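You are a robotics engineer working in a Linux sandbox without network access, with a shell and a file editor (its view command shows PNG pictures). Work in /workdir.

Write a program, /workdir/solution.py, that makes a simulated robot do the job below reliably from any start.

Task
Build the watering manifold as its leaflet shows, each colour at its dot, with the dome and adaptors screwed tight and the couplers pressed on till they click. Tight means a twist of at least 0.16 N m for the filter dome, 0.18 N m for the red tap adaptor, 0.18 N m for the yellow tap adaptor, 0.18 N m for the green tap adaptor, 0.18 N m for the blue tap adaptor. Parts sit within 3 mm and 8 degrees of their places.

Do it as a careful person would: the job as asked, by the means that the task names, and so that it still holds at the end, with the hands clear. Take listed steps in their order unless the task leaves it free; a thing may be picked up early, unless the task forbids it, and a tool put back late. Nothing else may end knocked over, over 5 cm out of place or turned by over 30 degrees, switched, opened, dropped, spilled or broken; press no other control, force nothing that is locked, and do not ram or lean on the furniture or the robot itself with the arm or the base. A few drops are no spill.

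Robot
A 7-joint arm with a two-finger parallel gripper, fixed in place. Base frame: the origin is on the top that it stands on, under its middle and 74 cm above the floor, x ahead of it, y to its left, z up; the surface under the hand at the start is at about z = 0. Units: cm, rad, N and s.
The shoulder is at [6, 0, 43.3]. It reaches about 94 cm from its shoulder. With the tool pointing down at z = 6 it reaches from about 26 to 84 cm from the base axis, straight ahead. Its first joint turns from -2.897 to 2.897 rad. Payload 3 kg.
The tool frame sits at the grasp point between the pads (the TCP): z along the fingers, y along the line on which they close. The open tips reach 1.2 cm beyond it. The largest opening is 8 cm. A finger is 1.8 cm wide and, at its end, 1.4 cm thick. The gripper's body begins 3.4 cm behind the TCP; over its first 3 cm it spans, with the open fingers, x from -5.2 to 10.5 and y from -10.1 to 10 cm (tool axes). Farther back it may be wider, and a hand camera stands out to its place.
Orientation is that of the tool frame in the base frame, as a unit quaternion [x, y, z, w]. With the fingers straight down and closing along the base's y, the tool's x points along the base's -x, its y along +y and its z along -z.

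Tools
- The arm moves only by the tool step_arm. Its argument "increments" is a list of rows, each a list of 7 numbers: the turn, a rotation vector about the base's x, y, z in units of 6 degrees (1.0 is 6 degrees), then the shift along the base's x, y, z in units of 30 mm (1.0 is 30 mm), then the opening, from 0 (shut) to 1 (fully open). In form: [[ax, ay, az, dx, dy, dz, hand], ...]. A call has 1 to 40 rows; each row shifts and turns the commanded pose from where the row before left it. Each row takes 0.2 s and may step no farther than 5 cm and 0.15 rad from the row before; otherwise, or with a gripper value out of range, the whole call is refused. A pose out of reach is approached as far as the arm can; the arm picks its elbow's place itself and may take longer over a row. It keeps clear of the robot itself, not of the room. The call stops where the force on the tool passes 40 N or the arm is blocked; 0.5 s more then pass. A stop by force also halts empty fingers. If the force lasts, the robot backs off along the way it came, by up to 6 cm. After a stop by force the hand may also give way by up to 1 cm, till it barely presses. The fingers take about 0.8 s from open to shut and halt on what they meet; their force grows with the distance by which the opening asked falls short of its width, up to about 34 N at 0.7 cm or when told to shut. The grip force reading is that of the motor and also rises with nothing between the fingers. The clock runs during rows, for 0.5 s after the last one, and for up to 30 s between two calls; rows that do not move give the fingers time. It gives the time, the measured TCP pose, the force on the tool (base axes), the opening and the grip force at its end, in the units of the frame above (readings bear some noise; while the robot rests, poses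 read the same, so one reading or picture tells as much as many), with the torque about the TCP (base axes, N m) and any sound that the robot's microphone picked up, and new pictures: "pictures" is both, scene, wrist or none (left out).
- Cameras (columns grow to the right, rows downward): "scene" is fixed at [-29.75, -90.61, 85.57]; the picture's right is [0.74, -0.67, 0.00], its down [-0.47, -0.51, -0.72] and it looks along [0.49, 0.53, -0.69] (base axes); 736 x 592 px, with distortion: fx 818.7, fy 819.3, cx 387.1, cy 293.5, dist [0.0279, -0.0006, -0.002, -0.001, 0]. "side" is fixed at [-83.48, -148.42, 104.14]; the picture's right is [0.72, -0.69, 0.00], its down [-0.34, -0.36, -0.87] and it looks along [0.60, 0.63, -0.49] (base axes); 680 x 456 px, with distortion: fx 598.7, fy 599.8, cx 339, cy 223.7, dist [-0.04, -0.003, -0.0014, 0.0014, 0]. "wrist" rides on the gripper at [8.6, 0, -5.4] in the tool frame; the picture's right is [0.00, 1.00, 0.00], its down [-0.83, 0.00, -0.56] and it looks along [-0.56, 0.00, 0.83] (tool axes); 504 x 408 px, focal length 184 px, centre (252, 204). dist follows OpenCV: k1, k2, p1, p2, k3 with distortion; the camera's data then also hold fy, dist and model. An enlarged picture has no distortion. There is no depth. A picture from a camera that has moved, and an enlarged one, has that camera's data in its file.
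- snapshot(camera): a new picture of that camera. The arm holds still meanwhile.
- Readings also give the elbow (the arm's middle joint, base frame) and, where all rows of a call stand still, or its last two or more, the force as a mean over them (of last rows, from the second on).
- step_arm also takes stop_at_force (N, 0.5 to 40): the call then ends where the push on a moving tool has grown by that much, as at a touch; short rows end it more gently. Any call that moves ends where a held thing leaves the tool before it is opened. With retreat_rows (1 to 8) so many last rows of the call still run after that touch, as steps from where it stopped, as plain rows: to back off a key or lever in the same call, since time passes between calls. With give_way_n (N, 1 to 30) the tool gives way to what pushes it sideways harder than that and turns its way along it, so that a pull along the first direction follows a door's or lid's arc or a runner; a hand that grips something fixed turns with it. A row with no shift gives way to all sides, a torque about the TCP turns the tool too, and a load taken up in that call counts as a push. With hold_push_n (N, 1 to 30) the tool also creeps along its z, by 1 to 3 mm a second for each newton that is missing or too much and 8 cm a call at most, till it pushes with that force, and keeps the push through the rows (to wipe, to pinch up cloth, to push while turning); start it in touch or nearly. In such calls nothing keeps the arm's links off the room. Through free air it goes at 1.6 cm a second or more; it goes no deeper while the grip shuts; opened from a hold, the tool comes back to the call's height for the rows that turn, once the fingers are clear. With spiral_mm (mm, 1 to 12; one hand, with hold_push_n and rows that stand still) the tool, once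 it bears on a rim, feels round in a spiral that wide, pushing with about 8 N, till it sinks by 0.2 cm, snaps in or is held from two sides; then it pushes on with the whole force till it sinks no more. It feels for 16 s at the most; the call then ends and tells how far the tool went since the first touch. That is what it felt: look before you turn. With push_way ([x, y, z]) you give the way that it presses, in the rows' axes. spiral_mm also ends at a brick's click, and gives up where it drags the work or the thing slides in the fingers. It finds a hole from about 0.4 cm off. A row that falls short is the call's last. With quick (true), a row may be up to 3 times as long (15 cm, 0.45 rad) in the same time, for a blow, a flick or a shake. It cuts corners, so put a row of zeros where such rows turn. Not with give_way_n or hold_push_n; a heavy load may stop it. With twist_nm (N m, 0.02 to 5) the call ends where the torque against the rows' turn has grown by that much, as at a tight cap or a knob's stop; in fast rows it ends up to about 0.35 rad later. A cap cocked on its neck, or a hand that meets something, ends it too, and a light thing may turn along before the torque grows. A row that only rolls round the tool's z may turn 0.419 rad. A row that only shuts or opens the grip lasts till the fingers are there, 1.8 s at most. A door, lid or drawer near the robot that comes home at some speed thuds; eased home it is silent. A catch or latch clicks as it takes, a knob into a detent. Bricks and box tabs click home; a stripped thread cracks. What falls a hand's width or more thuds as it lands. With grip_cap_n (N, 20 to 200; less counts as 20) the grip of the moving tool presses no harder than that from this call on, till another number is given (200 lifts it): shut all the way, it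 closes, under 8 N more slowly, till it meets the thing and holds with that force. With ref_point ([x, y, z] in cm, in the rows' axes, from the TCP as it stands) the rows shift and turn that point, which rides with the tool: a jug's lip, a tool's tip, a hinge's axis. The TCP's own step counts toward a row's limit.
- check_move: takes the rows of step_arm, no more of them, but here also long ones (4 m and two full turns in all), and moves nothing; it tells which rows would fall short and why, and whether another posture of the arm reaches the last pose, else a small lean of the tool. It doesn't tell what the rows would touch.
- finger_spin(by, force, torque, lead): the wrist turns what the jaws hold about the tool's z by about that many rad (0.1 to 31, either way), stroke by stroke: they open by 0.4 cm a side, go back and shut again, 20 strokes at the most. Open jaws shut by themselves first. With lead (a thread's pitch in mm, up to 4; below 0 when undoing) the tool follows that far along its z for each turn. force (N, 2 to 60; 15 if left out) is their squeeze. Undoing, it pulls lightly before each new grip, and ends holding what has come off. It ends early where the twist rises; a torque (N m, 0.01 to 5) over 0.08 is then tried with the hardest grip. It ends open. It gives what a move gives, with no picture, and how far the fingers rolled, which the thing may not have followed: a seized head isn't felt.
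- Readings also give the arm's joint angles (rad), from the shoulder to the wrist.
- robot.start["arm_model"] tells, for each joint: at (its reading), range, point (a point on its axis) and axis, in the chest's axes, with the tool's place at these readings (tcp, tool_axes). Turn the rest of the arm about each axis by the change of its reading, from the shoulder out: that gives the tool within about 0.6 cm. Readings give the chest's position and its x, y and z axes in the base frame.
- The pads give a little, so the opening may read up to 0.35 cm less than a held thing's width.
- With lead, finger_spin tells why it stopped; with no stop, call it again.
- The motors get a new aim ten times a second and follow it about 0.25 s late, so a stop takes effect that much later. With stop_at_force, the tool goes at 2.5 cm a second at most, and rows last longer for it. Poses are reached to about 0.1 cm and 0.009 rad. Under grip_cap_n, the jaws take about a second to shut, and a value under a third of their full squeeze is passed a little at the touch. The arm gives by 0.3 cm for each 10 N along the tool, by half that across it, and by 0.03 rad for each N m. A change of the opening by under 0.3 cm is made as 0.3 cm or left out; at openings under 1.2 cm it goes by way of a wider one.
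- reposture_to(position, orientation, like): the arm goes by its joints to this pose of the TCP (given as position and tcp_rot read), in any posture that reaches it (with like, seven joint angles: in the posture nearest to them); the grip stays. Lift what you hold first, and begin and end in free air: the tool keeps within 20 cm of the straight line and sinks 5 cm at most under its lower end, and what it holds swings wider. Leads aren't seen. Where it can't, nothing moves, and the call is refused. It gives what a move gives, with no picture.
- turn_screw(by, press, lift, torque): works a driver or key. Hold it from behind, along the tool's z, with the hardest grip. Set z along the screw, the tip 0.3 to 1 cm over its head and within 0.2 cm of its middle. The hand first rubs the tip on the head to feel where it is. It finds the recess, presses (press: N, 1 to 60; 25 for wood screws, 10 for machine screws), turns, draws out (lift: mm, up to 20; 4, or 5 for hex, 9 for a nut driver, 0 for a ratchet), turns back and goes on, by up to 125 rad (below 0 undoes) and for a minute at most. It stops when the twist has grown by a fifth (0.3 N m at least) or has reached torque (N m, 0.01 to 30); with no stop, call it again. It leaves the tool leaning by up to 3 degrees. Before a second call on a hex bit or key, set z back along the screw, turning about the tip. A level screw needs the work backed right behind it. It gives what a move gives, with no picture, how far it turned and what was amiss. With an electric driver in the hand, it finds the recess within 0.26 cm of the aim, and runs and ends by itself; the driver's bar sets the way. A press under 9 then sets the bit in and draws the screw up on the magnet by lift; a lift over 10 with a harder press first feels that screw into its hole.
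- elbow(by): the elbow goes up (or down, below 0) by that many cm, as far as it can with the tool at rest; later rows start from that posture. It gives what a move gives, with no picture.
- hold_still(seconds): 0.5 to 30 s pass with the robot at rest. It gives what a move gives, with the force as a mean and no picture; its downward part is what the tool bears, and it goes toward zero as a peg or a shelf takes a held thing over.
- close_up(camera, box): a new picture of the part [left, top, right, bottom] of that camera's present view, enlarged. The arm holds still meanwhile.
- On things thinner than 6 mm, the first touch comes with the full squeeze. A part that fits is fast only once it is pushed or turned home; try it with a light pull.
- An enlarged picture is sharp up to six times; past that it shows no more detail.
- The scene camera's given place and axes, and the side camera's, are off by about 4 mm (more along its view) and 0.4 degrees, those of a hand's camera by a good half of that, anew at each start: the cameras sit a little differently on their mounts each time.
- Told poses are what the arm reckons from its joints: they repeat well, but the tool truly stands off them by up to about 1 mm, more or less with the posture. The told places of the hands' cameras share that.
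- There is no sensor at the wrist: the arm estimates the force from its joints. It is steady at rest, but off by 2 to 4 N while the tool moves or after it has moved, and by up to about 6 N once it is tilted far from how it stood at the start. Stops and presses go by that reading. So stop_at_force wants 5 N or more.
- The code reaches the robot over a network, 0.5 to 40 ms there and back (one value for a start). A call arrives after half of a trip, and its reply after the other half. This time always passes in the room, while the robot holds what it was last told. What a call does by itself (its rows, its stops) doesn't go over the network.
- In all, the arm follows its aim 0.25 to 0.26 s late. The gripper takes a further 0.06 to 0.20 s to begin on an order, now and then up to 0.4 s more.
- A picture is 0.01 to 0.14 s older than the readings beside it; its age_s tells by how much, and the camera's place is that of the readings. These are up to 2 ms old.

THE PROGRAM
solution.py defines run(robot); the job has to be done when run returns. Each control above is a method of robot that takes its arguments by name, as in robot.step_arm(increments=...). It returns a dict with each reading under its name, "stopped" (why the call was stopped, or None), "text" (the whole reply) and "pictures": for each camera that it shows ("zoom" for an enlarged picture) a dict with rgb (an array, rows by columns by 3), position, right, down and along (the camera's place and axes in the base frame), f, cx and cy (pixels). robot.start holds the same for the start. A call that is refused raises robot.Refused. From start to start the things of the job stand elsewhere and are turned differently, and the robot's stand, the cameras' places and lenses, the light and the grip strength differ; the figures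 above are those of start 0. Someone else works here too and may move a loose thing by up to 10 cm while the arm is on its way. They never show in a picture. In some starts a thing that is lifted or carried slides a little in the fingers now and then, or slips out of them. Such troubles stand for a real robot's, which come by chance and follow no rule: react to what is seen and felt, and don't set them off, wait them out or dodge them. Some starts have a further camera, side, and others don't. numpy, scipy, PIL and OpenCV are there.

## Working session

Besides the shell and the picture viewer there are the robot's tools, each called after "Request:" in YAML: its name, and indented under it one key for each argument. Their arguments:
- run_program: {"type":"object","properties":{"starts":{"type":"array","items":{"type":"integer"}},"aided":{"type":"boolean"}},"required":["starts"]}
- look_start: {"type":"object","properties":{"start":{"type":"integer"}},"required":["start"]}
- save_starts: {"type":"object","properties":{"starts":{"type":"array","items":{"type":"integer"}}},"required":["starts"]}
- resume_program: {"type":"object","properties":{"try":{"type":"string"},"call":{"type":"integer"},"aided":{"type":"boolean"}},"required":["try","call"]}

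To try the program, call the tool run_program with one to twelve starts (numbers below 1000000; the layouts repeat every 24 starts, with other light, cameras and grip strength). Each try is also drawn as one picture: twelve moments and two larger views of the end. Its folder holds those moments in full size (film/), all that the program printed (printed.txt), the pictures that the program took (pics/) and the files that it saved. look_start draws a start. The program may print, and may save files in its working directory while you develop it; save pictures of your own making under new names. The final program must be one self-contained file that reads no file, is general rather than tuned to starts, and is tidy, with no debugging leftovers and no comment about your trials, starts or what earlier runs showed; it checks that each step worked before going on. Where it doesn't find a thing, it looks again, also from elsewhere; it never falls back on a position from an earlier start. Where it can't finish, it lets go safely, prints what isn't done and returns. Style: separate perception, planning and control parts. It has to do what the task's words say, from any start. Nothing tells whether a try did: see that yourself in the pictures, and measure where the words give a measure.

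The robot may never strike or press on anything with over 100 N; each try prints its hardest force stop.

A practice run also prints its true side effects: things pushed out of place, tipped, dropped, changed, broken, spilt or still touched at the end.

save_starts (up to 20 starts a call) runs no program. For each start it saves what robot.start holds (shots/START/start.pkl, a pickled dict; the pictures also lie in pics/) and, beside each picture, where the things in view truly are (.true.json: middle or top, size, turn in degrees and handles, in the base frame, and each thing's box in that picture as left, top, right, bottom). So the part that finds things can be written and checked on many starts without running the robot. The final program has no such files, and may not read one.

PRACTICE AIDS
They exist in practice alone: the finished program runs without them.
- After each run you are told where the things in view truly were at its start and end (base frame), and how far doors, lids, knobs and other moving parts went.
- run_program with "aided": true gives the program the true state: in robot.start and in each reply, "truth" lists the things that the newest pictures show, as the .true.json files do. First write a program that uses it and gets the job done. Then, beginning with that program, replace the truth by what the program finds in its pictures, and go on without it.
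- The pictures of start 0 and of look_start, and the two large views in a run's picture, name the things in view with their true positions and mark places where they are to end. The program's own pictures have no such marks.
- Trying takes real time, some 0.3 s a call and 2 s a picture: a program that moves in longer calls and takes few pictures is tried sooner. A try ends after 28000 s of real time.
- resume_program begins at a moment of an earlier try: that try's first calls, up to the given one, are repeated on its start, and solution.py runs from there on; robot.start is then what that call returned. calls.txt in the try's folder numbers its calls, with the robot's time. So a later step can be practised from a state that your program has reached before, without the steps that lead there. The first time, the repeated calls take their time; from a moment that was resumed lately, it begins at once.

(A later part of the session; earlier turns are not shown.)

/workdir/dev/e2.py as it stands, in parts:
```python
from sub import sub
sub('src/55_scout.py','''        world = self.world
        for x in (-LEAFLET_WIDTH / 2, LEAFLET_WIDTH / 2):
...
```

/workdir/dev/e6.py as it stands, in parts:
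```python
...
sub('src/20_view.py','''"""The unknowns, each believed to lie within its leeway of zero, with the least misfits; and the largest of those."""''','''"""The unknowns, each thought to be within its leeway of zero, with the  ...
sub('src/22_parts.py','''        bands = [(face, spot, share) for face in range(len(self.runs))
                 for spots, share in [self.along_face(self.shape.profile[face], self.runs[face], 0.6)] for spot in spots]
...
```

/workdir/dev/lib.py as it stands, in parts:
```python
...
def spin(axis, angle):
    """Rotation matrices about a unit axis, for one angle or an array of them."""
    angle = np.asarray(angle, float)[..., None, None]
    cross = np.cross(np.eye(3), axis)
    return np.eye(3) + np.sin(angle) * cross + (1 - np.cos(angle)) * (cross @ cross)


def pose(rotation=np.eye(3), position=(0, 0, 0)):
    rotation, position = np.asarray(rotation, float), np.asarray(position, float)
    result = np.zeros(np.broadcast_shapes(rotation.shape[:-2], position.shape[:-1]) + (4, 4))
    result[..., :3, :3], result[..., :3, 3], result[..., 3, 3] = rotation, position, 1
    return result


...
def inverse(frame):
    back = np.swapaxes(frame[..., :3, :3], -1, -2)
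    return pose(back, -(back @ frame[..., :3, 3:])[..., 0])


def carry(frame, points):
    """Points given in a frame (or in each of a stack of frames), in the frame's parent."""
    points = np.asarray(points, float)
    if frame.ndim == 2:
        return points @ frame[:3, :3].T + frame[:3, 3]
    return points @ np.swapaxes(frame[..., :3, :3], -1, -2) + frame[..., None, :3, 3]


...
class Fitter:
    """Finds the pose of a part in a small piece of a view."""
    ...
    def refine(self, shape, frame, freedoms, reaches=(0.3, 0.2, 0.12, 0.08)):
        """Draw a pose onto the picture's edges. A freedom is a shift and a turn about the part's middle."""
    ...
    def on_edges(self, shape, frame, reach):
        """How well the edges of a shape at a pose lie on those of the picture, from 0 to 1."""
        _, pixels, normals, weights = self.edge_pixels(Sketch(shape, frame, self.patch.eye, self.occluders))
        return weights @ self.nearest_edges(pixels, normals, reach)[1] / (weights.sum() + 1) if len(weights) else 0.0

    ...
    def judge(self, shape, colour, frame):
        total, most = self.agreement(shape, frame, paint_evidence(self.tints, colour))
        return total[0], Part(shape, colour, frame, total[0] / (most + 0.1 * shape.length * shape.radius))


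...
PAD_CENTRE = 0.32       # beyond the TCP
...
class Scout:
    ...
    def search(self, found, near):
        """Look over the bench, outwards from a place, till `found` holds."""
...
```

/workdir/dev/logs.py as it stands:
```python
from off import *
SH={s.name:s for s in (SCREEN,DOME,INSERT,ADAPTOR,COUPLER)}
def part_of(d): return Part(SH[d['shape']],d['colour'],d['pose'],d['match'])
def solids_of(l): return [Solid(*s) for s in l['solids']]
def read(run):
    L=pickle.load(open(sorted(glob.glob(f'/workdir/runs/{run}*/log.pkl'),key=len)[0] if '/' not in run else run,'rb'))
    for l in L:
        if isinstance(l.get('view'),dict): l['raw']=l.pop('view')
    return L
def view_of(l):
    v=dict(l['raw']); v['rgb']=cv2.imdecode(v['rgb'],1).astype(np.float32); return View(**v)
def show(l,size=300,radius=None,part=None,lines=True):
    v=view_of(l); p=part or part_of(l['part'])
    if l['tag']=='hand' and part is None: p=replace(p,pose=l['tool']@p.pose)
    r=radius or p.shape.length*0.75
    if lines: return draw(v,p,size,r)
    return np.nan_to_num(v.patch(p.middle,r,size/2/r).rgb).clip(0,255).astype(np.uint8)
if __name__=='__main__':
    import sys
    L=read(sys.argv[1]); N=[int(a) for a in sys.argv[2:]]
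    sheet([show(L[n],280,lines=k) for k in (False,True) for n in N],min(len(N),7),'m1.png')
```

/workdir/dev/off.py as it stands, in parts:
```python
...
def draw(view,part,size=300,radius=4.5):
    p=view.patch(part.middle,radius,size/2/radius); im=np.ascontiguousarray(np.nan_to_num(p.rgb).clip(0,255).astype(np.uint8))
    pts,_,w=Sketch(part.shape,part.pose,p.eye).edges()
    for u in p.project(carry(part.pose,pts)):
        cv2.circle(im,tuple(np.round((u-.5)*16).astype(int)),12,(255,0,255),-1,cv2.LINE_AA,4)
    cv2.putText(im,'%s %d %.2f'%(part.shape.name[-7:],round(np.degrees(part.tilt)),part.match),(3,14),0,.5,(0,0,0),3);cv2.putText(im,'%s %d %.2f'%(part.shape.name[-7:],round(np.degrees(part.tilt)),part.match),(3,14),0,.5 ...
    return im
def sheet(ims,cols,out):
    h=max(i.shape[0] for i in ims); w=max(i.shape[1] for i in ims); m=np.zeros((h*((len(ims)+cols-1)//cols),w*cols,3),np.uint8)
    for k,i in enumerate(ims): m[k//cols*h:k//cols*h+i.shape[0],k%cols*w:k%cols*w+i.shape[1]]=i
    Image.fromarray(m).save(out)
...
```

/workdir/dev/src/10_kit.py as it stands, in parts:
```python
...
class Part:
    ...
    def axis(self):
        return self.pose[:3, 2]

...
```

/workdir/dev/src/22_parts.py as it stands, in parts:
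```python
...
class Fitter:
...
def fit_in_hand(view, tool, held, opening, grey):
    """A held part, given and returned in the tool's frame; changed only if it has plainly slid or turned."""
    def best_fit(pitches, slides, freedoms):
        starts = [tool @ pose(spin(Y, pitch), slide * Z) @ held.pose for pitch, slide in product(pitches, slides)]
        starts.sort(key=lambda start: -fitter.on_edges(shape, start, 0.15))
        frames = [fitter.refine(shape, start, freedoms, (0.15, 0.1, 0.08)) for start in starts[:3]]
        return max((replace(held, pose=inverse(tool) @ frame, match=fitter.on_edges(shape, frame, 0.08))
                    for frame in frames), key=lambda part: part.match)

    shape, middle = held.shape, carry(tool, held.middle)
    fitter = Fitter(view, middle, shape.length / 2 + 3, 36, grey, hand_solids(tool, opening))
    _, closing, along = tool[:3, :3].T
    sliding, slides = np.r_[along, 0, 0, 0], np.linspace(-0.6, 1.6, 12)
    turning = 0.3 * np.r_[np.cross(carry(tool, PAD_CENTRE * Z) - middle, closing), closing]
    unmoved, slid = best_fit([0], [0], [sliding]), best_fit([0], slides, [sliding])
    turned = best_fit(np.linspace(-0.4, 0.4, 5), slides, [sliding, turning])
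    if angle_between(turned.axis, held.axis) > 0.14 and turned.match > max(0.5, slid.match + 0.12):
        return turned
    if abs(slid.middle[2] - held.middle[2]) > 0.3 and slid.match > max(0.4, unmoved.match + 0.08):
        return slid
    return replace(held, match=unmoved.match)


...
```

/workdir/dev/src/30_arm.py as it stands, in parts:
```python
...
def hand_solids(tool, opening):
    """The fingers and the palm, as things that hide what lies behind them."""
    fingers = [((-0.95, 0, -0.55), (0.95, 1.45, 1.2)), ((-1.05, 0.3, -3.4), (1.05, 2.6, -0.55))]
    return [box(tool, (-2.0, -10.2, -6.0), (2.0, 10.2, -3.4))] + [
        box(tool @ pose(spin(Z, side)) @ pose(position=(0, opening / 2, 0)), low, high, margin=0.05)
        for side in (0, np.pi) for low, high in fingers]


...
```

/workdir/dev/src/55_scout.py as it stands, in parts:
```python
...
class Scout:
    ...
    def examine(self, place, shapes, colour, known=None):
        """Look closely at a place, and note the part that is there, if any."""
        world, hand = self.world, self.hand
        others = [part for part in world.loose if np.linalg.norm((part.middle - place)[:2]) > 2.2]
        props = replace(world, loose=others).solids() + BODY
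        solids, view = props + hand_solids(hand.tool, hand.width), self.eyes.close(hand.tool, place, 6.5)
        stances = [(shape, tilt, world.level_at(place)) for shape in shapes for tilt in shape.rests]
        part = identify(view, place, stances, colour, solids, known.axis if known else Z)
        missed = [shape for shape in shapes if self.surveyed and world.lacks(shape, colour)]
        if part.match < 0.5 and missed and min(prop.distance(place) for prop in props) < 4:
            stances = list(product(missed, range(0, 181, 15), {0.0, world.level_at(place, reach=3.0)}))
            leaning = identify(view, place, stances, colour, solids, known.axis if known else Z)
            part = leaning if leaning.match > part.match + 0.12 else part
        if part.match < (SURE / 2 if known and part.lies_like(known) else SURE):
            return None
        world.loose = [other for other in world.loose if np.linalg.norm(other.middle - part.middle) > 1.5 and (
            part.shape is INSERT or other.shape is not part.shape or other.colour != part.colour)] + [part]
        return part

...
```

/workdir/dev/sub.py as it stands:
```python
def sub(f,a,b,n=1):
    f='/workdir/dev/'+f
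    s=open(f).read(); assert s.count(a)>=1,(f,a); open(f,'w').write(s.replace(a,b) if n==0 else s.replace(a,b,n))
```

```bash
cd /workdir/dev; cat src/58_job.py; cat dbg.py; cat drop.py; cat sum.sh; cat mk.sh; cat t55.py
```

```text
class Builder:
    """Fills the seats step by step, and starts a part afresh whenever something goes wrong."""

    TROUBLES = 8        # that a seat may give before it is given up
    MOVES = 6           # of a part before it is on its seat

    def __init__(self, hand, planner, scout):
        self.hand, self.planner, self.scout, self.world = hand, planner, scout, planner.world
        self.last_seen = self.world.manifold[:3, 3]

    def prepare(self):
        """Learn where everything is; by other ways if the arm is stopped or something cannot be made out."""
        for step in (self.scout.learn_manifold, self.scout.learn_bench, self.scout.survey):
            for troubles in range(3):
                self.planner.whim = 2.0 * troubles
                try:
                    step()
                    break
                except Trouble:
                    if troubles == 2:
                        raise
                    self.hand.rise(self.hand.tool[2, 3] + LIFT)

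    def build(self):
        for _, step in groupby(self.world.seats, key=lambda seat: seat.shape):
            waiting = [(seat, 0) for seat in step if not seat.done]
            while waiting:
                seat, troubles = waiting.pop(0)
                self.planner.whim = 0.7 * troubles
                try:
                    self.fill(seat)
                except Trouble as trouble:
                    if troubles >= self.TROUBLES:
                        raise Trouble(f'{seat}: {trouble}') from None
                    self.recover()
                    others_first = troubles % 3 + trouble.weight >= 3
                    waiting.insert(len(waiting) * others_first, (seat, troubles + trouble.weight))

    def fill(self, seat):
        hand = self.hand
        if not seat.filled:
            self.fetch(seat)
        visit = self.approach(seat)
        home, hover = self.world.on_seat(seat).pose[:3, 3], visit.hover[2, 3]
        grip = pose(visit.tool[:3, :3], home + seat.shape.hold * Z)
        hand.sounds = ''
        if seat.filled:
            self.reach_for(seat, grip, hover)
        elif hand.has_slid():
            raise Trouble('the part has slid in the fingers')
        else:
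            hand.held = self.scout.in_hand()
            self.lower(seat, standing_at(home, hand.held, grip), hover)
            grip = grip @ pose(position=(inverse(grip) @ hand.tool)[1, 3] * Y)
        fast = self.fasten(seat, grip)
        hand.let_go(release_for(seat.shape))
        hand.rise(hover + 1)
        if not fast or self.scout.height_over_seat(seat) > 0.7:
            raise Trouble('the part is not home')
        seat.done = True

    def fetch(self, seat):
        """Get a part for this seat into the fingers, upright and held from above."""
        for _ in range(self.MOVES):
            move = self.next_move(seat)
            if self.pick(move):
                if not move.place:
                    return
                self.set_down(move.place, move.opening)
        raise Trouble('the part cannot be stood up')

    def next_move(self, seat):
        """The next move of a part for this seat, or else of a neighbour that is in its way."""
        self.scout.search(lambda: self.world.parts_for(seat), self.last_seen)
        parts = self.world.parts_for(seat)
        if not parts:
            raise Lost('the part is nowhere to be seen')
        parts.sort(key=lambda part: np.linalg.norm(part.middle - self.world.on_seat(seat).middle))
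        moves = (self.planner.move_for(part, self.hand.joints) for part in parts)
        place = parts[0].middle
        neighbours = sorted(self.world.loose, key=lambda part: np.linalg.norm(part.middle - place))[1:4]
        clearing = (self.planner.move_aside(part, self.hand.joints, away_from=place) for part in neighbours
                    if np.linalg.norm(part.middle - place) < 16)
        move = next(filter(None, chain(moves, clearing)), None)
        self.last_seen = move.part.middle if move else place
        if move is None:
            raise Trouble('the part cannot be grasped')
        return move

    def pick(self, move):
        """Take up a part; False if it turns out not to lie as planned."""
        hand, planned = self.hand, move.part
        hand.let_go(move.opening)
        hand.travel(self.planner, move.pick.joints)
        part = self.scout.recheck(planned)
        if not (part and part.lies_like(planned)):
            return False
        turn = np.arcsin(np.cross(planned.axis, part.axis)[2] / max(np.sin(part.tilt) ** 2, 0.5))
        tool = pose(spin(Z, turn), part.middle) @ shifted(move.pick.tool, -planned.middle)
        lift = move.pick.lift
        hand.go(shifted(tool, 0.85 * lift))
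        if hand.touch(tool, expected=0.3) > 0.3:
            hand.go(shifted(tool, lift))
            raise Trouble('the hand met something on its way down')
        hand.shut_on(part.shape)
        on_its_head = not move.place and part.shape is INSERT and INSERT_FOOT < hand.width < INSERT_FOOT + 0.25
        if on_its_head:
            part.pose = part.pose @ pose(DOWN, part.shape.length * Z)
        if on_its_head or hand.width < 0.4 or not (move.place or part.shape.fits_grip(hand.width)):
            hand.let_go(move.opening)
            hand.go(shifted(tool, lift))
            raise Trouble('the fingers did not get the right hold of the part')
        self.world.loose.remove(part)
        held = inverse(hand.tool) @ part.pose
        hand.take(replace(part, pose=shifted(held, -carry(held, part.shape.middle)[1] * Y)))
        hand.go(shifted(tool, self.planner.low_hover(move.pick, move.opening).lift if move.place else lift), speed=6.0)
        return True

    def set_down(self, visit, opening):
        hand = self.hand
        hand.travel(self.planner, self.planner.low_hover(visit, opening).joints)
        if hand.touch(shifted(visit.tool, -0.8 * Z), expected=1.3) > 2.3 and not hand.has_slid():
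            hand.go(visit.hover)
            raise Trouble('the part met something on its way down')
        hand.check_hold()
        part = replace(hand.held, pose=hand.tool @ hand.held.pose)
        heading = np.arctan2(part.axis[1], part.axis[0])
        self.world.loose.append(replace(part, pose=part.shape.resting(part.middle, part.nearest_rest, heading)))
        hand.let_go(opening)
        hand.go(shifted(hand.aim, visit.lift))

    def approach(self, seat):
        """Go over a seat, and follow the manifold if it has been moved."""
        for _ in range(4):
            visit = self.planner.seat_visit(seat, self.hand.joints)
            self.hand.travel(self.planner, visit.joints)
            if self.scout.check_manifold(seat.shape) < 1.0:
                return visit
        raise Trouble('the dots cannot be made out')

    def reach_for(self, seat, grip, hover):
        """Take hold again of a part that is on its seat."""
        hand = self.hand
        hand.let_go(open_for(seat.shape))
        tool = shifted(grip, max(self.scout.height_over_seat(seat), 0) * Z)
        hand.go(shifted(tool, (hover - tool[2, 3]) * Z))
        if hand.touch(tool, expected=0.3) > 0.3:
            raise Trouble('the hand met something on its way down')
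        hand.shut_on(seat.shape)
        if not seat.shape.fits_grip(hand.width):
            seat.filled = False
            raise Trouble('the part is not on its seat')

    def lower(self, seat, tool, hover):
        """Bring the held part into its bore or onto its thread; `tool` is the pose in which it would be home."""
        hand = self.hand

        def height():
            return seat.home + hand.tool[2, 3] - tool[2, 3]

        hand.go(shifted(tool, (hover - tool[2, 3]) * Z))
        hand.go(shifted(tool, (seat.mouth + 1.0 - seat.home) * Z))
        hand.touch(shifted(tool, -0.5 * Z), expected=seat.entered - seat.home + 0.5)
        for reach in (4.0, 6.0):
            if seat.entered < height() < seat.mouth + 0.5:
                hand.feel_for_bore(reach)
        if height() > seat.entered:
            hand.rise(hover)
            raise Trouble('the part does not go in')
        seat.filled, hand.held = True, None

    def fasten(self, seat, grip):
        """Screw or press home the part on a seat; whether that was felt to work."""
        hand = self.hand
        if seat.fastening == 'screw':
            return hand.screw(grip, seat)
        if seat.fastening == 'press':
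            on_flange = grip[2, 3] - 0.12
            hand.press(until=lambda push: push > 12)
            hand.set_opening(seat.shape.girth + 0.45)
            hand.press(until=lambda push: push > 30)
            if hand.tool[2, 3] > on_flange:
                hand.shove()
            return hand.tool[2, 3] < on_flange + 0.1
        if seat.fastening == 'click':
            hand.press(until=lambda push: 'snap' in hand.sounds)
            if 'snap' not in hand.sounds:
                hand.shove()
            return 'snap' in hand.sounds or hand.resists_pull()
        return True

    def put_away(self):
        """Set down whatever the hand holds, at a free place."""
        hand = self.hand
        if hand.held:
            part = replace(hand.held, pose=hand.tool @ hand.held.pose)
            grasps = Grasps(hand.tool[None], np.zeros(1), open_for(part.shape), part.nearest_rest)
            place = self.planner.place_for(part, grasps, Visit(hand.tool, hand.tool, hand.joints, 0.0))
            if place:
                self.set_down(place, grasps.opening)

    def recover(self):
        """Get the hand free and clear, and see how things lie where it was."""
        hand = self.hand
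        if hand.held is None and hand.opening == 0:
            self.last_seen = hand.tool[:3, 3]
        with suppress(Trouble):
            self.free_hand()
            self.scout.look_round(self.last_seen)

    def free_hand(self):
        hand = self.hand
        for _ in range(4):
            try:
                self.put_away()
            except Trouble:
                self.last_seen = hand.tool[:3, 3]
            self.planner.whim += 1.0 * bool(hand.held)
        if hand.held:
            self.last_seen = hand.tool[:3, 3]
            hand.touch(shifted(hand.aim, -hand.aim[2, 3] * Z))
        hand.let_go(hand.opening or min(hand.width + 1.0, FULL_OPENING))
        hand.rise(min(hand.tool[2, 3] + LIFT, self.world.tallest() + 3))


def run(robot):
    hand, builder = Hand(robot), None
    eyes, kinematics = Eyes(robot, hand.tool), Kinematics(robot.start['arm_model'])
    try:
        hand.rise(36)
        planner = Planner(kinematics, eyes, first_sight(robot, eyes, hand, kinematics))
        builder = Builder(hand, planner, Scout(eyes, hand, planner))
        builder.prepare()
        builder.build()
        print('The manifold is built.')
    except Trouble as trouble:
        left = [str(seat) for seat in builder.world.seats if not seat.done] if builder else []
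        print(f'Stopped, because {trouble}. Not done: {", ".join(left) or "everything"}.')
        if builder:
            with suppress(Trouble):
                builder.free_hand()
    with suppress(Trouble):
        hand.rise(26)


# ---- development harness ----
import pickle, time, traceback
np.set_printoptions(precision=2, suppress=True, linewidth=200)
LIMIT=3600; LOG=[]; NOW={'hand':None,'truth':[]}
def say(*a):
    h=NOW['hand']; line='%6.1f '%(h.reply['time_s'] if h else 0)+' '.join(str(x) for x in a)
    with open('trace.txt','a') as f: f.write(line+'\n')
def short(p): return '%s %s %s t%d m%.2f'%(p.colour or '',p.shape.name.split()[-1],p.middle,round(np.degrees(p.tilt)),p.match)
def true_near(p,middle=None):
    m=p.middle if middle is None else middle
    T=[t for t in NOW['truth'] if p.shape.name in t['name'] and (p.colour or '') in t['name']]
    return min(T,key=lambda t:np.linalg.norm(t['centre']-m),default=None)
def wrap(owner,name,after=None,before=None):
    old=getattr(owner,name) if not isinstance(owner,dict) else owner[name]
    def new(*a,**k):
        if before: before(*a,**k)
        try: r=old(*a,**k)
        except Trouble as e:
            if not getattr(e,'said',0): e.said=1; say('TROUBLE in',name,':',e,'| tool',NOW['hand'].tool[:3,3],'w',NOW['hand'].width)
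            raise
        if after: after(r,*a,**k)
        return r
    if isinstance(owner,dict): owner[name]=new
    else: setattr(owner,name,new)
def keep(tag,view,**k):
    v=replace(view,rgb=cv2.imencode('.jpg',view.rgb.astype(np.uint8),[1,97,cv2.IMWRITE_JPEG_SAMPLING_FACTOR,cv2.IMWRITE_JPEG_SAMPLING_FACTOR_444])[1]).__dict__
    LOG.append(dict(tag=tag,view=v,t=NOW['hand'].reply['time_s'],truth=NOW['truth'],**k)); return len(LOG)-1
def pd(p): return dict(shape=p.shape.name,colour=p.colour,pose=p.pose,match=p.match)
def sd(S): return [(s.pose,s.half,s.margin) for s in S]
def a_identify(r,view,target,stances,colour,solids,likely=Z):
    n=keep('identify',view,likely=likely,target=target,stances=[(s.name,a,b) for s,a,b in stances],shapes=list(dict.fromkeys(s[0].name for s in stances)),colour=colour,solids=sd(solids),level=stances[0][2],part=pd(r)); t=true_near(r)
    say('  #%d %s'%(n,'identify' if len(stances)<12 else 'LEANING'),short(r),'d%.0f'%np.linalg.norm(view.eye-target),('err %s tilt %d dyaw %.0f'%(r.middle-t['centre'],t['tilt'],np.degrees(wrapped(np.arctan2(r.axis[1],r.axis[0])-np.radians(t['yaw'])))*(5<t['tilt']<175))) if t else '')
def pitch_of(p): return np.degrees(np.arctan2(p.axis[0],-p.axis[2]))
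def a_inhand(r,view,tool,held,opening,grey):
    n=keep('hand',view,tool=tool,held=pd(held),opening=opening,grey=grey,part=pd(r)); t=true_near(r,carry(tool,r.middle))
    say('  #%d in hand'%n,'thought',held.middle,'seen',r.middle-held.middle,'pitch %.1f m%.2f w%.2f'%(pitch_of(r),r.match,opening),('true %s tilt %d'%(carry(inverse(tool),t['centre'])-held.middle,t['tilt'])) if t else '')
def a_seat(r,view,part,solids,grey):
    n=keep('seat',view,nominal=pd(part),solids=sd(solids),grey=grey,part=pd(r)); t=true_near(r)
    say('  #%d on seat'%n,r.middle-part.middle,'m%.2f'%r.match,('true %s tilt %d'%(t['centre']-part.middle,t['tilt'])) if t else '')
G=globals()
wrap(Scout,'views_of_dots',lambda r,s,d: say('  #%d..'%[keep('cal',v,manifold=s.world.manifold) for pair in r for v in pair][0],'dots from',d,[len(find_dots(c,s.world.manifold,0.8)) for w,c in r]))
wrap(G,'identify',a_identify); wrap(G,'fit_in_hand',a_inhand); wrap(G,'fit_on_seat',a_seat)
wrap(G,'fit_manifold',lambda r,m,v,s: say('  manifold',r[0][:3,3],'%.2f'%np.degrees(yaw_of(r[0])),'n',len(s),'misfit %.3f'%r[1]))
wrap(G,'fit_camera_error',lambda r,m,v,s: say('  calibrated',r[0][:3,3],'%.2f'%np.degrees(yaw_of(r[0])),'n',list(map(len,s)),'misfit %.3f'%r[2],r[1][:3,3]))
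wrap(Overview,'spots',lambda r,o: say('  #%d overview'%keep('overview',o.view,manifold=o.world.manifold,bench=o.world.bench),len(r),'spots'))
wrap(Scout,'learn_bench',lambda r,s: say('  bench',s.world.bench[:2,3],'%.1f'%np.degrees(yaw_of(s.world.bench)),[(np.array(t['centre'][:2])-carry(s.world.bench,(0,9.5,0))[:2],t['yaw']) for t in NOW['truth'] if t['name']=='leaflet']))
wrap(Scout,'survey',lambda r,s: say('survey:',len(s.world.loose),'parts; block',bool(s.world.block)))
wrap(Scout,'look_round',before=lambda s,p,side=None: say(' look round',p))
wrap(Scout,'check_manifold',lambda r,s,sh: r>0.15 and say('  manifold moved %.2f'%r))
wrap(Builder,'fill',lambda r,s,seat: say('DONE',seat),lambda s,seat: say('SEAT',seat))
wrap(Builder,'next_move',lambda r,s,seat: say(' move',short(r.part),'open',r.opening,'skew %.0f'%np.degrees(np.arcsin(abs(r.pick.tool[:3,1]@r.part.axis))),'z',r.pick.tool[:3,2],'cost %.1f'%r.pick.cost,*(('to',r.place.tool[:3,3],'%.1f'%r.place.cost) if r.place else ())))
wrap(Builder,'pick',lambda r,s,m: say(' picked' if r else ' NOT AS PLANNED','w',s.hand.width))
wrap(Hand,'touch',lambda r,s,g,expected=0: (r>0 or expected>0.3) and say('  touch left %.2f'%r,'at',s.tool[:3,3],'lateral',(s.tool[:3,3]-g[:3,3])[:2]))
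wrap(Hand,'feel_for_bore',lambda r,s,mm: say('  SPIRAL',mm,s.tool[:3,3],str(s.reply['stopped'])[:40],s.force))
wrap(Hand,'press',lambda r,s,until: say('  pressed',s.tool[:3,3],s.sounds))
wrap(Hand,'shove',lambda r,s: say('  SHOVE',s.tool[:3,3],s.sounds))
TW=[]
wrap(Driver,'roll',lambda r,s,*a,**k: TW.append(s.twist))
def a_screw(r,s,home,seat): say('  screwed',r,'free',np.array(TW[:12]),'then',np.array(TW[12:]),'force',s.force); TW.clear()
wrap(Hand,'screw',a_screw)
wrap(Hand,'resists_pull',lambda r,s: say('  PULL',r))
for n in ('set_down','approach','lower','fasten','recover','free_hand','put_away','reach_for','fetch'): wrap(Builder,n)
wrap(Hand,'travel')
def a_note(r,s,reply,aim=None):
    NOW['hand']=s
    st=reply.get('stopped')
    if reply['time_s']>LIMIT: raise KeyError('time guard')
    if st and 'as much as was asked' not in st: 'it sank' in st or say('  STOP',st[:110],s.tool[:3,3],s.joints)
    if reply.get('heard') and 'snap' not in str(reply['heard']): say('  HEARD',reply['heard'])
wrap(Driver,'note',a_note)
class Spy:
    def __init__(s,r): s.r=r; s.start=r.start; s.Refused=r.Refused
    def __getattr__(s,n):
        f=getattr(s.r,n)
        def g(*a,**k):
            try: r=f(*a,**k)
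            except s.r.Refused as e: say('  REFUSED',n,str(e)[:90]); raise
            if r.get('pictures') and 'truth' in r: NOW['truth']=r['truth']
            return r
        return g
plain_run=run
def run(robot):
    t0=time.time()
    try: plain_run(Spy(robot))
    except Exception: say(traceback.format_exc()); print(traceback.format_exc()[-1200:])
    finally:
        pickle.dump(LOG,open('log.pkl','wb')); say('real %.0f s'%(time.time()-t0))


# ---- stress: drop parts on the way ----
DROP={'n':None,'rng':None}
_follow=Driver.follow; _leg=Driver.go_by_joints
def follow(s,way,a=1.6,b=np.inf):
    if DROP['rng'] is None: DROP['rng']=np.random.default_rng(int(abs(s.joints.sum())*1e4))
    R=DROP['rng']; DROP['n']=None
    if getattr(s,'held',None):
        N=sum(int(max(np.abs(g-t).max()/a,Kinematics.length(tool_pose(np.linspace(t,g,12))[:,:2,3])/b))+1 for t,g in zip([s.joints]+way,way))
        top=tool_pose(way[-1])[2,3]>12
        if R.random()<(0.22 if top else 0.1): DROP['n']=int(N*R.random()**(0.7 if top else 1))
        say('  carry legs',N,'vias',len(way)-1,'z',np.array([tool_pose(j)[2,3] for j in [s.joints]+way]))
    return _follow(s,way,a,b)
def leg(s,a,b):
    if DROP['n'] is not None:
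        DROP['n']-=1
        if DROP['n']<0:
            DROP['n']=None; say('  DROP',s.held.shape.name,s.held.colour,s.tool[:3,3]); s.set_opening(min(s.width+2,8)); s.rest(2); s.set_opening(0.0); s.held=None
            raise Trouble('the part slipped out of the fingers (test)')
    return _leg(s,a,b)
Driver.follow=follow; Driver.go_by_joints=leg
#!/bin/bash
for d in /workdir/runs/$1*; do echo "== $(basename $d) spirals $(grep -c SPIRAL $d/trace.txt) $(tail -1 $d/trace.txt)"; grep "TROUBLE\|STOP\|HEARD\|REFUSED\|NOT AS\|moved\|SHOVE\|PULL\|screwed False" $d/trace.txt | sed -e 's/stopped in row//' -e 's/the force on the tool passed its limit at/F/' -e 's/(the readings are from after the stop); the[a-z ]*//' | cut -c1-140 | head -${2:-30}; done
#!/bin/bash
cd /workdir/dev; cat src/[0-5]*.py "$@" > ../solution.py
from ev import *
from multiprocessing import Pool
def vote(job):
    run,n,l,tilt=job; v=view_of(l); p=part_of(l['part']); level=p.middle[2]-1.25
    f=Fitter(v,p.middle,2.2,60,None,in_the_way(v.eye,p.middle,3,solids_of(l)))
    out=[]
    for t in (0,np.pi):
        fr=f.refine(INSERT,INSERT.resting(p.middle,t,0,level),np.diag([1,1,0.3,0,0,0])[:3],(0.15,0.1,0.07,0.05))
        out.append([f.on_edges(INSERT,fr,r) for r in (0.03,0.05)])
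    return run,n,tilt,np.array(out[0])-np.array(out[1])
jobs=[]
for f in sorted(glob.glob('/workdir/runs/02[5-8]*/log.pkl')):
    for n,l in enumerate(read(f)):
        if l['tag']=='identify' and l['part']['shape']=='flow insert' and l['part']['match']>0.4 and len(l['shapes'])==1 and abs(l['part']['pose'][2,2])>0.99:
            t=truth_for(l,None)
            if t and np.linalg.norm(l['raw']['camera'][:3,3]-l['target'])<20: jobs.append((f.split('/')[3],n,l,t['tilt']))
with Pool(2) as P: R=P.map(vote,jobs)
up=np.array([r[3] for r in R if r[2]<10]); print(len(up),np.percentile(up,[0,2,10,50,90],axis=0).T)
for r in R:
    if r[2]>10 or r[3][0]<0.03: print(r)
```

```bash
cd /workdir/dev; rm -rf src_028; cp -r src src_028; cat ev.py; echo ------; cat evh.py; echo -----; grep -h "in hand" /workdir/runs/02[4-8]*/trace.txt | sed -e 's/.*pitch //' | awk '{m=substr($2,2); w=substr($3,2); k=(w<1.6)?"insert":(w<2.52)?"screen":(w<2.8)?"coupler":(w<3.5)?"adaptor":"dome"; print k, m, $1}' | sort -k1,1 -k2,2n | awk '{n[$1]++; a[$1,n[$1]]=$2"/"$3} END{for(k in n){printf "%s n=%d:", k, n[k]; for(i=1;i<=12&&i<=n[k];i++) printf " %s", a[k,i]; printf " ... med %s\n", a[k,int(n[k]/2)]}}'
```

```text
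# re-run identify on logged views and compare with the truth
from logs import *
import sys
def truth_for(l,p):
    T=[t for t in l['truth'] if any(s in t['name'] for s in l['shapes']) and (l['colour'] or '') in t['name']]
    v=l['raw']; eye=v['camera'][:3,3]; d=unit(l['target']-eye)
    def off(t):
        r=np.array(t['centre'])-eye; return np.linalg.norm(r-(r@d)*d)
    t=min(T,key=off,default=None)
    return t if t and off(t)<4.2 else None
def one(job):
    run,n,l=job
    t0=time.time(); p=identify(view_of(l),l['target'],[(SH[s],t,l['level']) for s in l['shapes'] for t in SH[s].rests],l['colour'],solids_of(l),l.get('likely',Z)); dt=time.time()-t0
    t=truth_for(l,p); d=np.linalg.norm(l['raw']['camera'][:3,3]-l['target'])
    if t is None: return ('false',p.shape.name,p.match,f'{run} #{n} nothing there: {p.colour} {p.shape.name} t{np.degrees(p.tilt):.0f} m{p.match:.2f} d{d:.0f}',dt)
    e=np.linalg.norm(p.middle-t['centre']); ok=p.shape.name in t['name'] and abs(np.degrees(p.tilt)-t['tilt'])<12 and e<0.45
    return ('good' if ok else 'wrong',t['name'].split()[-1],p.match,f"{run} #{n} {t['name']} tilt {t['tilt']:.0f}: got {p.shape.name} t{np.degrees(p.tilt):.0f} m{p.match:.2f} err {e:.2f} d{d:.0f}",dt)
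if __name__=='__main__':
    from multiprocessing import Pool
    only=sys.argv[1]; jobs=[]
    for pat in sys.argv[2:]:
        for f in sorted(glob.glob(f'/workdir/runs/{pat}*/log.pkl')):
            jobs+=[(f.split('/')[3],n,l) for n,l in enumerate(read(f)) if l['tag']=='identify' and len(l.get('stances',()))<12 and (l['part']['match']>0.2 or n%4==0) and (only=='all' or only in ' '.join(l['shapes']))]
    with Pool(2) as P: R=P.map(one,jobs,4)
    for k in sorted({r[1] for r in R if r[0]=='good'}):
        m=np.array([r[2] for r in R if r[0]=='good' and r[1]==k]); print(k,len(m),np.percentile(m,[0,5,25,50,100]))
    for r in R:
        if r[0]=='wrong' or r[0]=='false' and r[2]>0.25 or r[0]=='good' and r[2]<0.45: print(r[0],r[3])
    print('false',sum(r[0]=='false' for r in R),'mean time %.2f'%np.mean([r[4] for r in R]))
------
# re-run in-hand and on-seat fits on logged views
from logs import *
import sys,os
def near(l,p,m):
    T=[t for t in l['truth'] if p.shape.name in t['name'] and (p.colour or '') in t['name']]
    return min(T,key=lambda t:np.linalg.norm(t['centre']-m),default=None)
def one(job):
    run,n,l=job
    if l['tag']=='hand':
        h=part_of(l['held']); r=fit_in_hand(view_of(l),l['tool'],h,l['opening'],l['grey']); t=near(l,r,carry(l['tool'],r.middle))
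        e=r.middle-carry(inverse(l['tool']),t['centre']) if t else np.full(3,np.nan); a=np.degrees(np.arctan2(r.axis[0],-r.axis[2]))
        return l['tag'],r.shape.name,r.match,e,f"{run} #{n} hand {r.shape.name} m{r.match:.2f} moved {r.middle-h.middle} err {e} pitch {a:.1f} true tilt {t and t['tilt']}",abs(abs(a)-(t['tilt'] if t else 0))
    p=part_of(l['nominal']); r=fit_on_seat(view_of(l),p,solids_of(l),l['grey']); t=near(l,r,r.middle)
    e=r.middle-t['centre'] if t else np.full(3,np.nan)
    return l['tag'],r.shape.name,r.match,e,f"{run} #{n} seat {r.shape.name} m{r.match:.2f} off {r.middle-p.middle} err {e}",0
if __name__=='__main__':
    from multiprocessing import Pool
    only=sys.argv[1]; jobs=[]
    for pat in sys.argv[2:]:
        for f in sorted(glob.glob(f'/workdir/runs/{pat}*/log.pkl')):
            jobs+=[(f.split('/')[3],n,l) for n,l in enumerate(read(f)) if l['tag'] in('hand','seat') and (only=='all' or only==l['tag'] or only in l['part']['shape'])]
    with Pool(2) as P: R=P.map(one,jobs,2)
    for k in sorted({r[:2] for r in R}):
        S=[r for r in R if r[:2]==k]; e=np.array([r[3] for r in S]); print(*k,len(S),'match',np.percentile([r[2] for r in S],[0,10,50]),'err',np.nanmean(e,0),'sd',np.nanstd(e,0))
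    for r in R:
        if "-v" in os.environ.get("V","") or r[2]<0.3 or not np.abs(r[3]).max()<0.25 or r[5]>3: print(r[4])
-----
insert n=141: 0.18/-0.1 0.19/-0.1 0.21/0.1 0.23/-0.1 0.23/0.1 0.24/0.0 0.25/-0.1 0.25/-0.1 0.25/-0.2 0.25/0.1 0.27/-0.0 0.27/0.1 ... med 0.38/0.0
screen n=35: 0.31/-0.2 0.33/0.2 0.38/0.0 0.39/0.0 0.40/-0.2 0.43/0.1 0.44/-0.1 0.45/0.1 0.46/-0.0 0.46/0.0 0.49/0.1 0.52/-0.0 ... med 0.56/0.1
coupler n=109: 0.21/-0.0 0.32/0.1 0.34/0.2 0.35/-0.0 0.35/-0.1 0.35/-0.1 0.35/-0.1 0.36/-0.0 0.36/0.3 0.37/-0.1 0.37/0.1 0.37/0.1 ... med 0.50/0.2
adaptor n=131: 0.23/0.1 0.25/-0.1 0.29/-0.1 0.29/0.0 0.29/0.1 0.29/0.2 0.30/-0.1 0.30/0.1 0.31/-0.1 0.31/0.0 0.32/-0.0 0.32/0.0 ... med 0.52/0.1
dome n=37: 0.29/0.0 0.31/0.2 0.32/-0.2 0.33/0.1 0.35/-0.1 0.35/-0.1 0.35/0.3 0.36/-0.1 0.36/0.0 0.36/0.0 0.37/-0.2 0.37/0.2 ... med 0.41/-0.1
```

```bash
cd /workdir/dev; grep -h -B1 "LEANING" /workdir/runs/02[5-8]*/trace.txt | grep -v "^--" | awk '/LEANING/{print prev " ==> " $0} {prev=$0}' | sed -e 's/  */ /g' | awk '{print}' | python -c "
import sys,re
rows=[]
for l in sys.stdin:
    a,b=l.split('==>')
    ma=re.search(r' m(-?[0-9.]+)',a); mb=re.search(r' m(-?[0-9.]+)',b)
    if not ma or not mb: continue
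    rows.append((float(ma.group(1)),float(mb.group(1)),b.strip()[:130]))
rows.sort()
print(len(rows))
import numpy as np
print(np.histogram([r[0] for r in rows],bins=[-2,-0.2,0,0.05,0.1,0.15,0.2,0.3,0.4,0.5]))
for r in rows:
    if r[1]>0.38 and r[1]>r[0]+0.12: print(r)
"
```

```text
66
(array([10, 21,  9,  5,  1,  4,  0,  4, 12]), array([-2.  , -0.2 ,  0.  ,  0.05,  0.1 ,  0.15,  0.2 ,  0.3 ,  0.4 ,
        0.5 ]))
(0.19, 0.47, '448.8 #85 LEANING screen [63.21 15.21 1.95] t75 m0.47 d15 err [ 0.01 0.01 -0.25] tilt 70 dyaw -61')
(0.37, 0.78, '407.4 #83 LEANING screen [63.33 15.22 1.95] t75 m0.78 d30 err [ 0.13 0.02 -0.25] tilt 70 dyaw -59')
(0.41, 0.57, '2087.3 #224 LEANING green adaptor [ 46.5 -37.26 2.64] t60 m0.57 d33 err [ 11.2 -3.56 -19.06] tilt 99 dyaw -76')
(0.41, 0.64, '2021.7 #164 LEANING green coupler [44.93 31.71 1.76] t120 m0.64 d11 err [-0.07 -0.19 0.16] tilt 115 dyaw -31')
(0.41, 0.72, '2194.8 #177 LEANING green coupler [45.07 32.07 1.76] t120 m0.72 d11 err [-0.03 -0.23 0.16] tilt 117 dyaw -31')
(0.43, 0.56, '2287.5 #247 LEANING green adaptor [ 40.18 -23.83 3.69] t75 m0.56 d33 err [ -6.02 -8.93 -18.11] tilt 98 dyaw 172')
(0.45, 0.76, '2153.4 #174 LEANING green coupler [45.09 32.14 1.76] t120 m0.76 d11 err [-0.01 -0.16 0.16] tilt 117 dyaw -31')
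(0.48, 0.76, '2046.8 #166 LEANING green coupler [44.91 31.84 1.76] t120 m0.76 d14 err [-0.09 -0.06 0.16] tilt 115 dyaw -32')
(0.49, 0.63, '1980.8 #161 LEANING green coupler [44.93 31.92 1.76] t120 m0.63 d30 err [-0.07 0.02 0.16] tilt 115 dyaw -33')
(0.49, 0.8, '2218.4 #179 LEANING green coupler [45.05 32.2 1.76] t120 m0.80 d13 err [-0.05 -0.1 0.16] tilt 117 dyaw -31')
```

```bash
cd /workdir/dev; export OMP_NUM_THREADS=1 OPENBLAS_NUM_THREADS=1; cat sub.py; cat logs.py | head -30; grep -n -B14 -A14 "#128 in hand" /workdir/runs/028_start99/trace.txt | cut -c1-190
python - <<'E'
from sub import *
sub('src/22_parts.py',"turned = best_fit(np.linspace(-0.4, 0.4, 5), slides, [sliding, turning])","turned = best_fit(np.linspace(-1.2, 1.2, 13), slides, [sliding, turning])")
sub('src/55_scout.py',"if part.match < 0.5 and missed and","if 0.1 < part.match < 0.5 and missed and")
E
./lib.sh; timeout 500 python -u evh.py hand 028_start99 028_start96 028_start100 | cut -c1-200
```

```text
def sub(f,a,b,n=1):
    f='/workdir/dev/'+f
    s=open(f).read(); assert s.count(a)>=1,(f,a); open(f,'w').write(s.replace(a,b) if n==0 else s.replace(a,b,n))
from off import *
SH={s.name:s for s in (SCREEN,DOME,INSERT,ADAPTOR,COUPLER)}
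def part_of(d): return Part(SH[d['shape']],d['colour'],d['pose'],d['match'])
def solids_of(l): return [Solid(*s) for s in l['solids']]
def read(run):
    L=pickle.load(open(sorted(glob.glob(f'/workdir/runs/{run}*/log.pkl'),key=len)[0] if '/' not in run else run,'rb'))
    for l in L:
        if isinstance(l.get('view'),dict): l['raw']=l.pop('view')
    return L
def view_of(l):
    v=dict(l['raw']); v['rgb']=cv2.imdecode(v['rgb'],1).astype(np.float32); return View(**v)
def show(l,size=300,radius=None,part=None,lines=True):
    v=view_of(l); p=part or part_of(l['part'])
    if l['tag']=='hand' and part is None: p=replace(p,pose=l['tool']@p.pose)
    r=radius or p.shape.length*0.75
    if lines: return draw(v,p,size,r)
    return np.nan_to_num(v.patch(p.middle,r,size/2/r).rgb).clip(0,255).astype(np.uint8)
if __name__=='__main__':
    import sys
    L=read(sys.argv[1]); N=[int(a) for a in sys.argv[2:]]
    sheet([show(L[n],280,lines=k) for k in (False,True) for n in N],min(len(N),7),'m1.png')
362-2026.3  look round [39.89  9.47 19.12]
363-2028.6   #124 overview 1 spots
364-2028.6   #125 identify yellow coupler [28.64 25.57  1.5 ] t90 m0.77 d32 err [0.04 0.07 0.  ] tilt 90 dyaw -91
365-2028.6 SEAT yellow hose coupler
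366-2028.6  move yellow coupler [28.64 25.57  1.5 ] t90 m0.77 open 5.0 skew 0 z [ 0.65 -0.48 -0.59] cost 4.4 to [30.41 34.12  2.21] 2.6
367-2037.7   #126 identify yellow coupler [28.66 25.55  1.5 ] t90 m0.77 d17 err [0.06 0.05 0.  ] tilt 90 dyaw -91
368-2047.4  picked w 2.86
369-2047.4   carry legs 7 vias 2 z [8.58 6.5  6.5  5.46]
370-2059.3   touch left 0.76 at [30.44 34.18  2.17] lateral [0.03 0.06]
371-2061.8  move yellow coupler [29.94 33.89  3.  ] t0 m0.77 open 5.0 skew 0 z [ 0.  0. -1.] cost 0.3
372-2066.5   #127 identify yellow coupler [29.95 33.83  3.  ] t0 m0.56 d16 err [0.05 0.03 0.  ] tilt 0 dyaw 0
373-2076.3  picked w 2.58
374-2076.3   carry legs 11 vias 2 z [10.24 13.   16.   18.5 ]
375-2089.6   manifold [40.34  2.89  0.01] -91.00 n 4 misfit 0.012
376:2089.6   #128 in hand thought [-0.05  0.    0.72] seen [0. 0. 0.] pitch -0.0 m0.21 w2.55 true [-0.36  0.02  0.2 ] tilt 46
377-2094.2   touch left 2.04 at [40.32  2.4  14.37] lateral [0.03 0.05]
378-2099.9   SPIRAL 4.0 [41.14  3.09 13.2 ] stopped in row 3: it sank and bears agai [2.54 1.16 5.74]
379-2113.3   pressed [42.15  3.68 10.62] 
380-2118.8   SHOVE [42.51  3.79  8.58] 
381-2122.1   PULL False
382-2125.0 TROUBLE in fill : the part is not home | tool [42.43  3.7  19.47] w 3.85
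383-2126.4  look round [29.94 33.89  3.  ]
384-2129.4   #129 overview 0 spots
385-2129.4 SEAT yellow hose coupler
386-2138.7   manifold [40.32  2.87  0.01] -91.14 n 4 misfit 0.025
387-2139.7   #130 on seat [ 0.03 -0.    1.17] m0.09 true [ 3.89  3.83 -7.71] tilt 0
388-2145.6 TROUBLE in reach_for : the part is not on its seat | tool [40.32  2.4  12.88] w 0.0
389-2147.4  look round [40.32  2.4  12.88]
390-2149.9   #131 overview 1 spots
hand filter dome 3 match [0.36 0.38 0.45] err [-0.    0.01  0.03] sd [0.02 0.03 0.02]
hand filter screen 3 match [0.65 0.65 0.65] err [ 0.01 -0.01 -0.04] sd [0.03 0.02 0.02]
hand flow insert 12 match [0.23 0.34 0.43] err [-0.07 -0.01 -0.01] sd [0.06 0.04 0.04]
hand hose coupler 12 match [0.21 0.35 0.52] err [ 0.03 -0.02 -0.  ] sd [0.12 0.06 0.06]
hand tap adaptor 12 match [0.29 0.32 0.5 ] err [-0.02 -0.   -0.01] sd [0.07 0.03 0.03]
028_start99 #46 hand filter screen m0.65 moved [0. 0. 0.] err [-0.02 -0.04 -0.07] pitch -0.1 true tilt 180
028_start99 #51 hand filter dome m0.45 moved [0. 0. 0.] err [nan nan nan] pitch -0.0 true tilt None
028_start99 #63 hand flow insert m0.23 moved [0. 0. 0.] err [-0.05 -0.03 -0.01] pitch -0.1 true tilt 0
028_start99 #98 hand tap adaptor m0.29 moved [0. 0. 0.] err [-0.03 -0.02  0.04] pitch -0.1 true tilt 0
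028_start99 #128 hand hose coupler m0.21 moved [0. 0. 0.] err [ 0.36 -0.02 -0.2 ] pitch -0.0 true tilt 46
```

```bash
cd /workdir/dev; export OMP_NUM_THREADS=1 OPENBLAS_NUM_THREADS=1; cat > t60.py <<'E'
from logs import *
L=read('028_start99'); l=L[128]; view=view_of(l); tool=l['tool']; held=part_of(l['held']); shape=held.shape
middle=carry(tool,held.middle)
fitter=Fitter(view,middle,shape.length/2+3,36,l['grey'],hand_solids(tool,l['opening']))
_, closing, along = tool[:3, :3].T
sliding=np.r_[along,0,0,0]; turning = 0.3 * np.r_[np.cross(carry(tool, PAD_CENTRE * Z) - middle, closing), closing]
ims=[]
for pitch in np.linspace(-1.2,1.2,13):
    S=[tool@pose(spin(Y,pitch),s*Z)@held.pose for s in np.linspace(-0.6,1.6,12)]
    e=[fitter.on_edges(shape,s,0.15) for s in S]; b=S[int(np.argmax(e))]
    f=fitter.refine(shape,b,[sliding,turning],(0.15,0.1,0.08))
    p=replace(held,pose=inverse(tool)@f)
    print('%.1f'%pitch,'%.2f'%max(e),'%.2f'%fitter.on_edges(shape,f,0.08),p.middle,'%.0f'%np.degrees(np.arctan2(p.axis[0],-p.axis[2])), 'judge %.2f'%fitter.judge(shape,held.colour,f)[1].match)
    if abs(abs(pitch)-0.8)<0.01 or abs(pitch)<0.01: ims.append(draw(view,replace(held,pose=f),400,5))
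sheet(ims,3,'m1.png')
E
python t60.py
```

```text
-1.2 0.43 0.33 [-0.69  0.    0.97] 69 judge 0.02
-1.0 0.52 0.42 [-0.62  0.    0.94] 56 judge 0.29
-0.8 0.57 0.48 [-0.55  0.    1.  ] 46 judge 0.47
-0.6 0.46 0.37 [-0.45 -0.    0.95] 35 judge 0.08
-0.4 0.40 0.29 [-0.34  0.    0.84] 24 judge -0.14
-0.2 0.37 0.25 [-0.2   0.    0.72] 12 judge -0.26
0.0 0.34 0.21 [-0.05  0.    0.73] -1 judge -0.36
0.2 0.36 0.27 [0.09 0.   0.67] -11 judge -0.34
0.4 0.37 0.26 [0.24 0.   0.68] -23 judge -0.34
0.6 0.35 0.26 [0.35 0.   0.8 ] -33 judge -0.34
0.8 0.35 0.25 [0.48 0.   1.1 ] -45 judge -0.31
1.0 0.33 0.25 [0.57 0.   0.4 ] -56 judge -0.30
1.2 0.30 0.22 [0.66 0.   0.33] -70 judge -0.36
```

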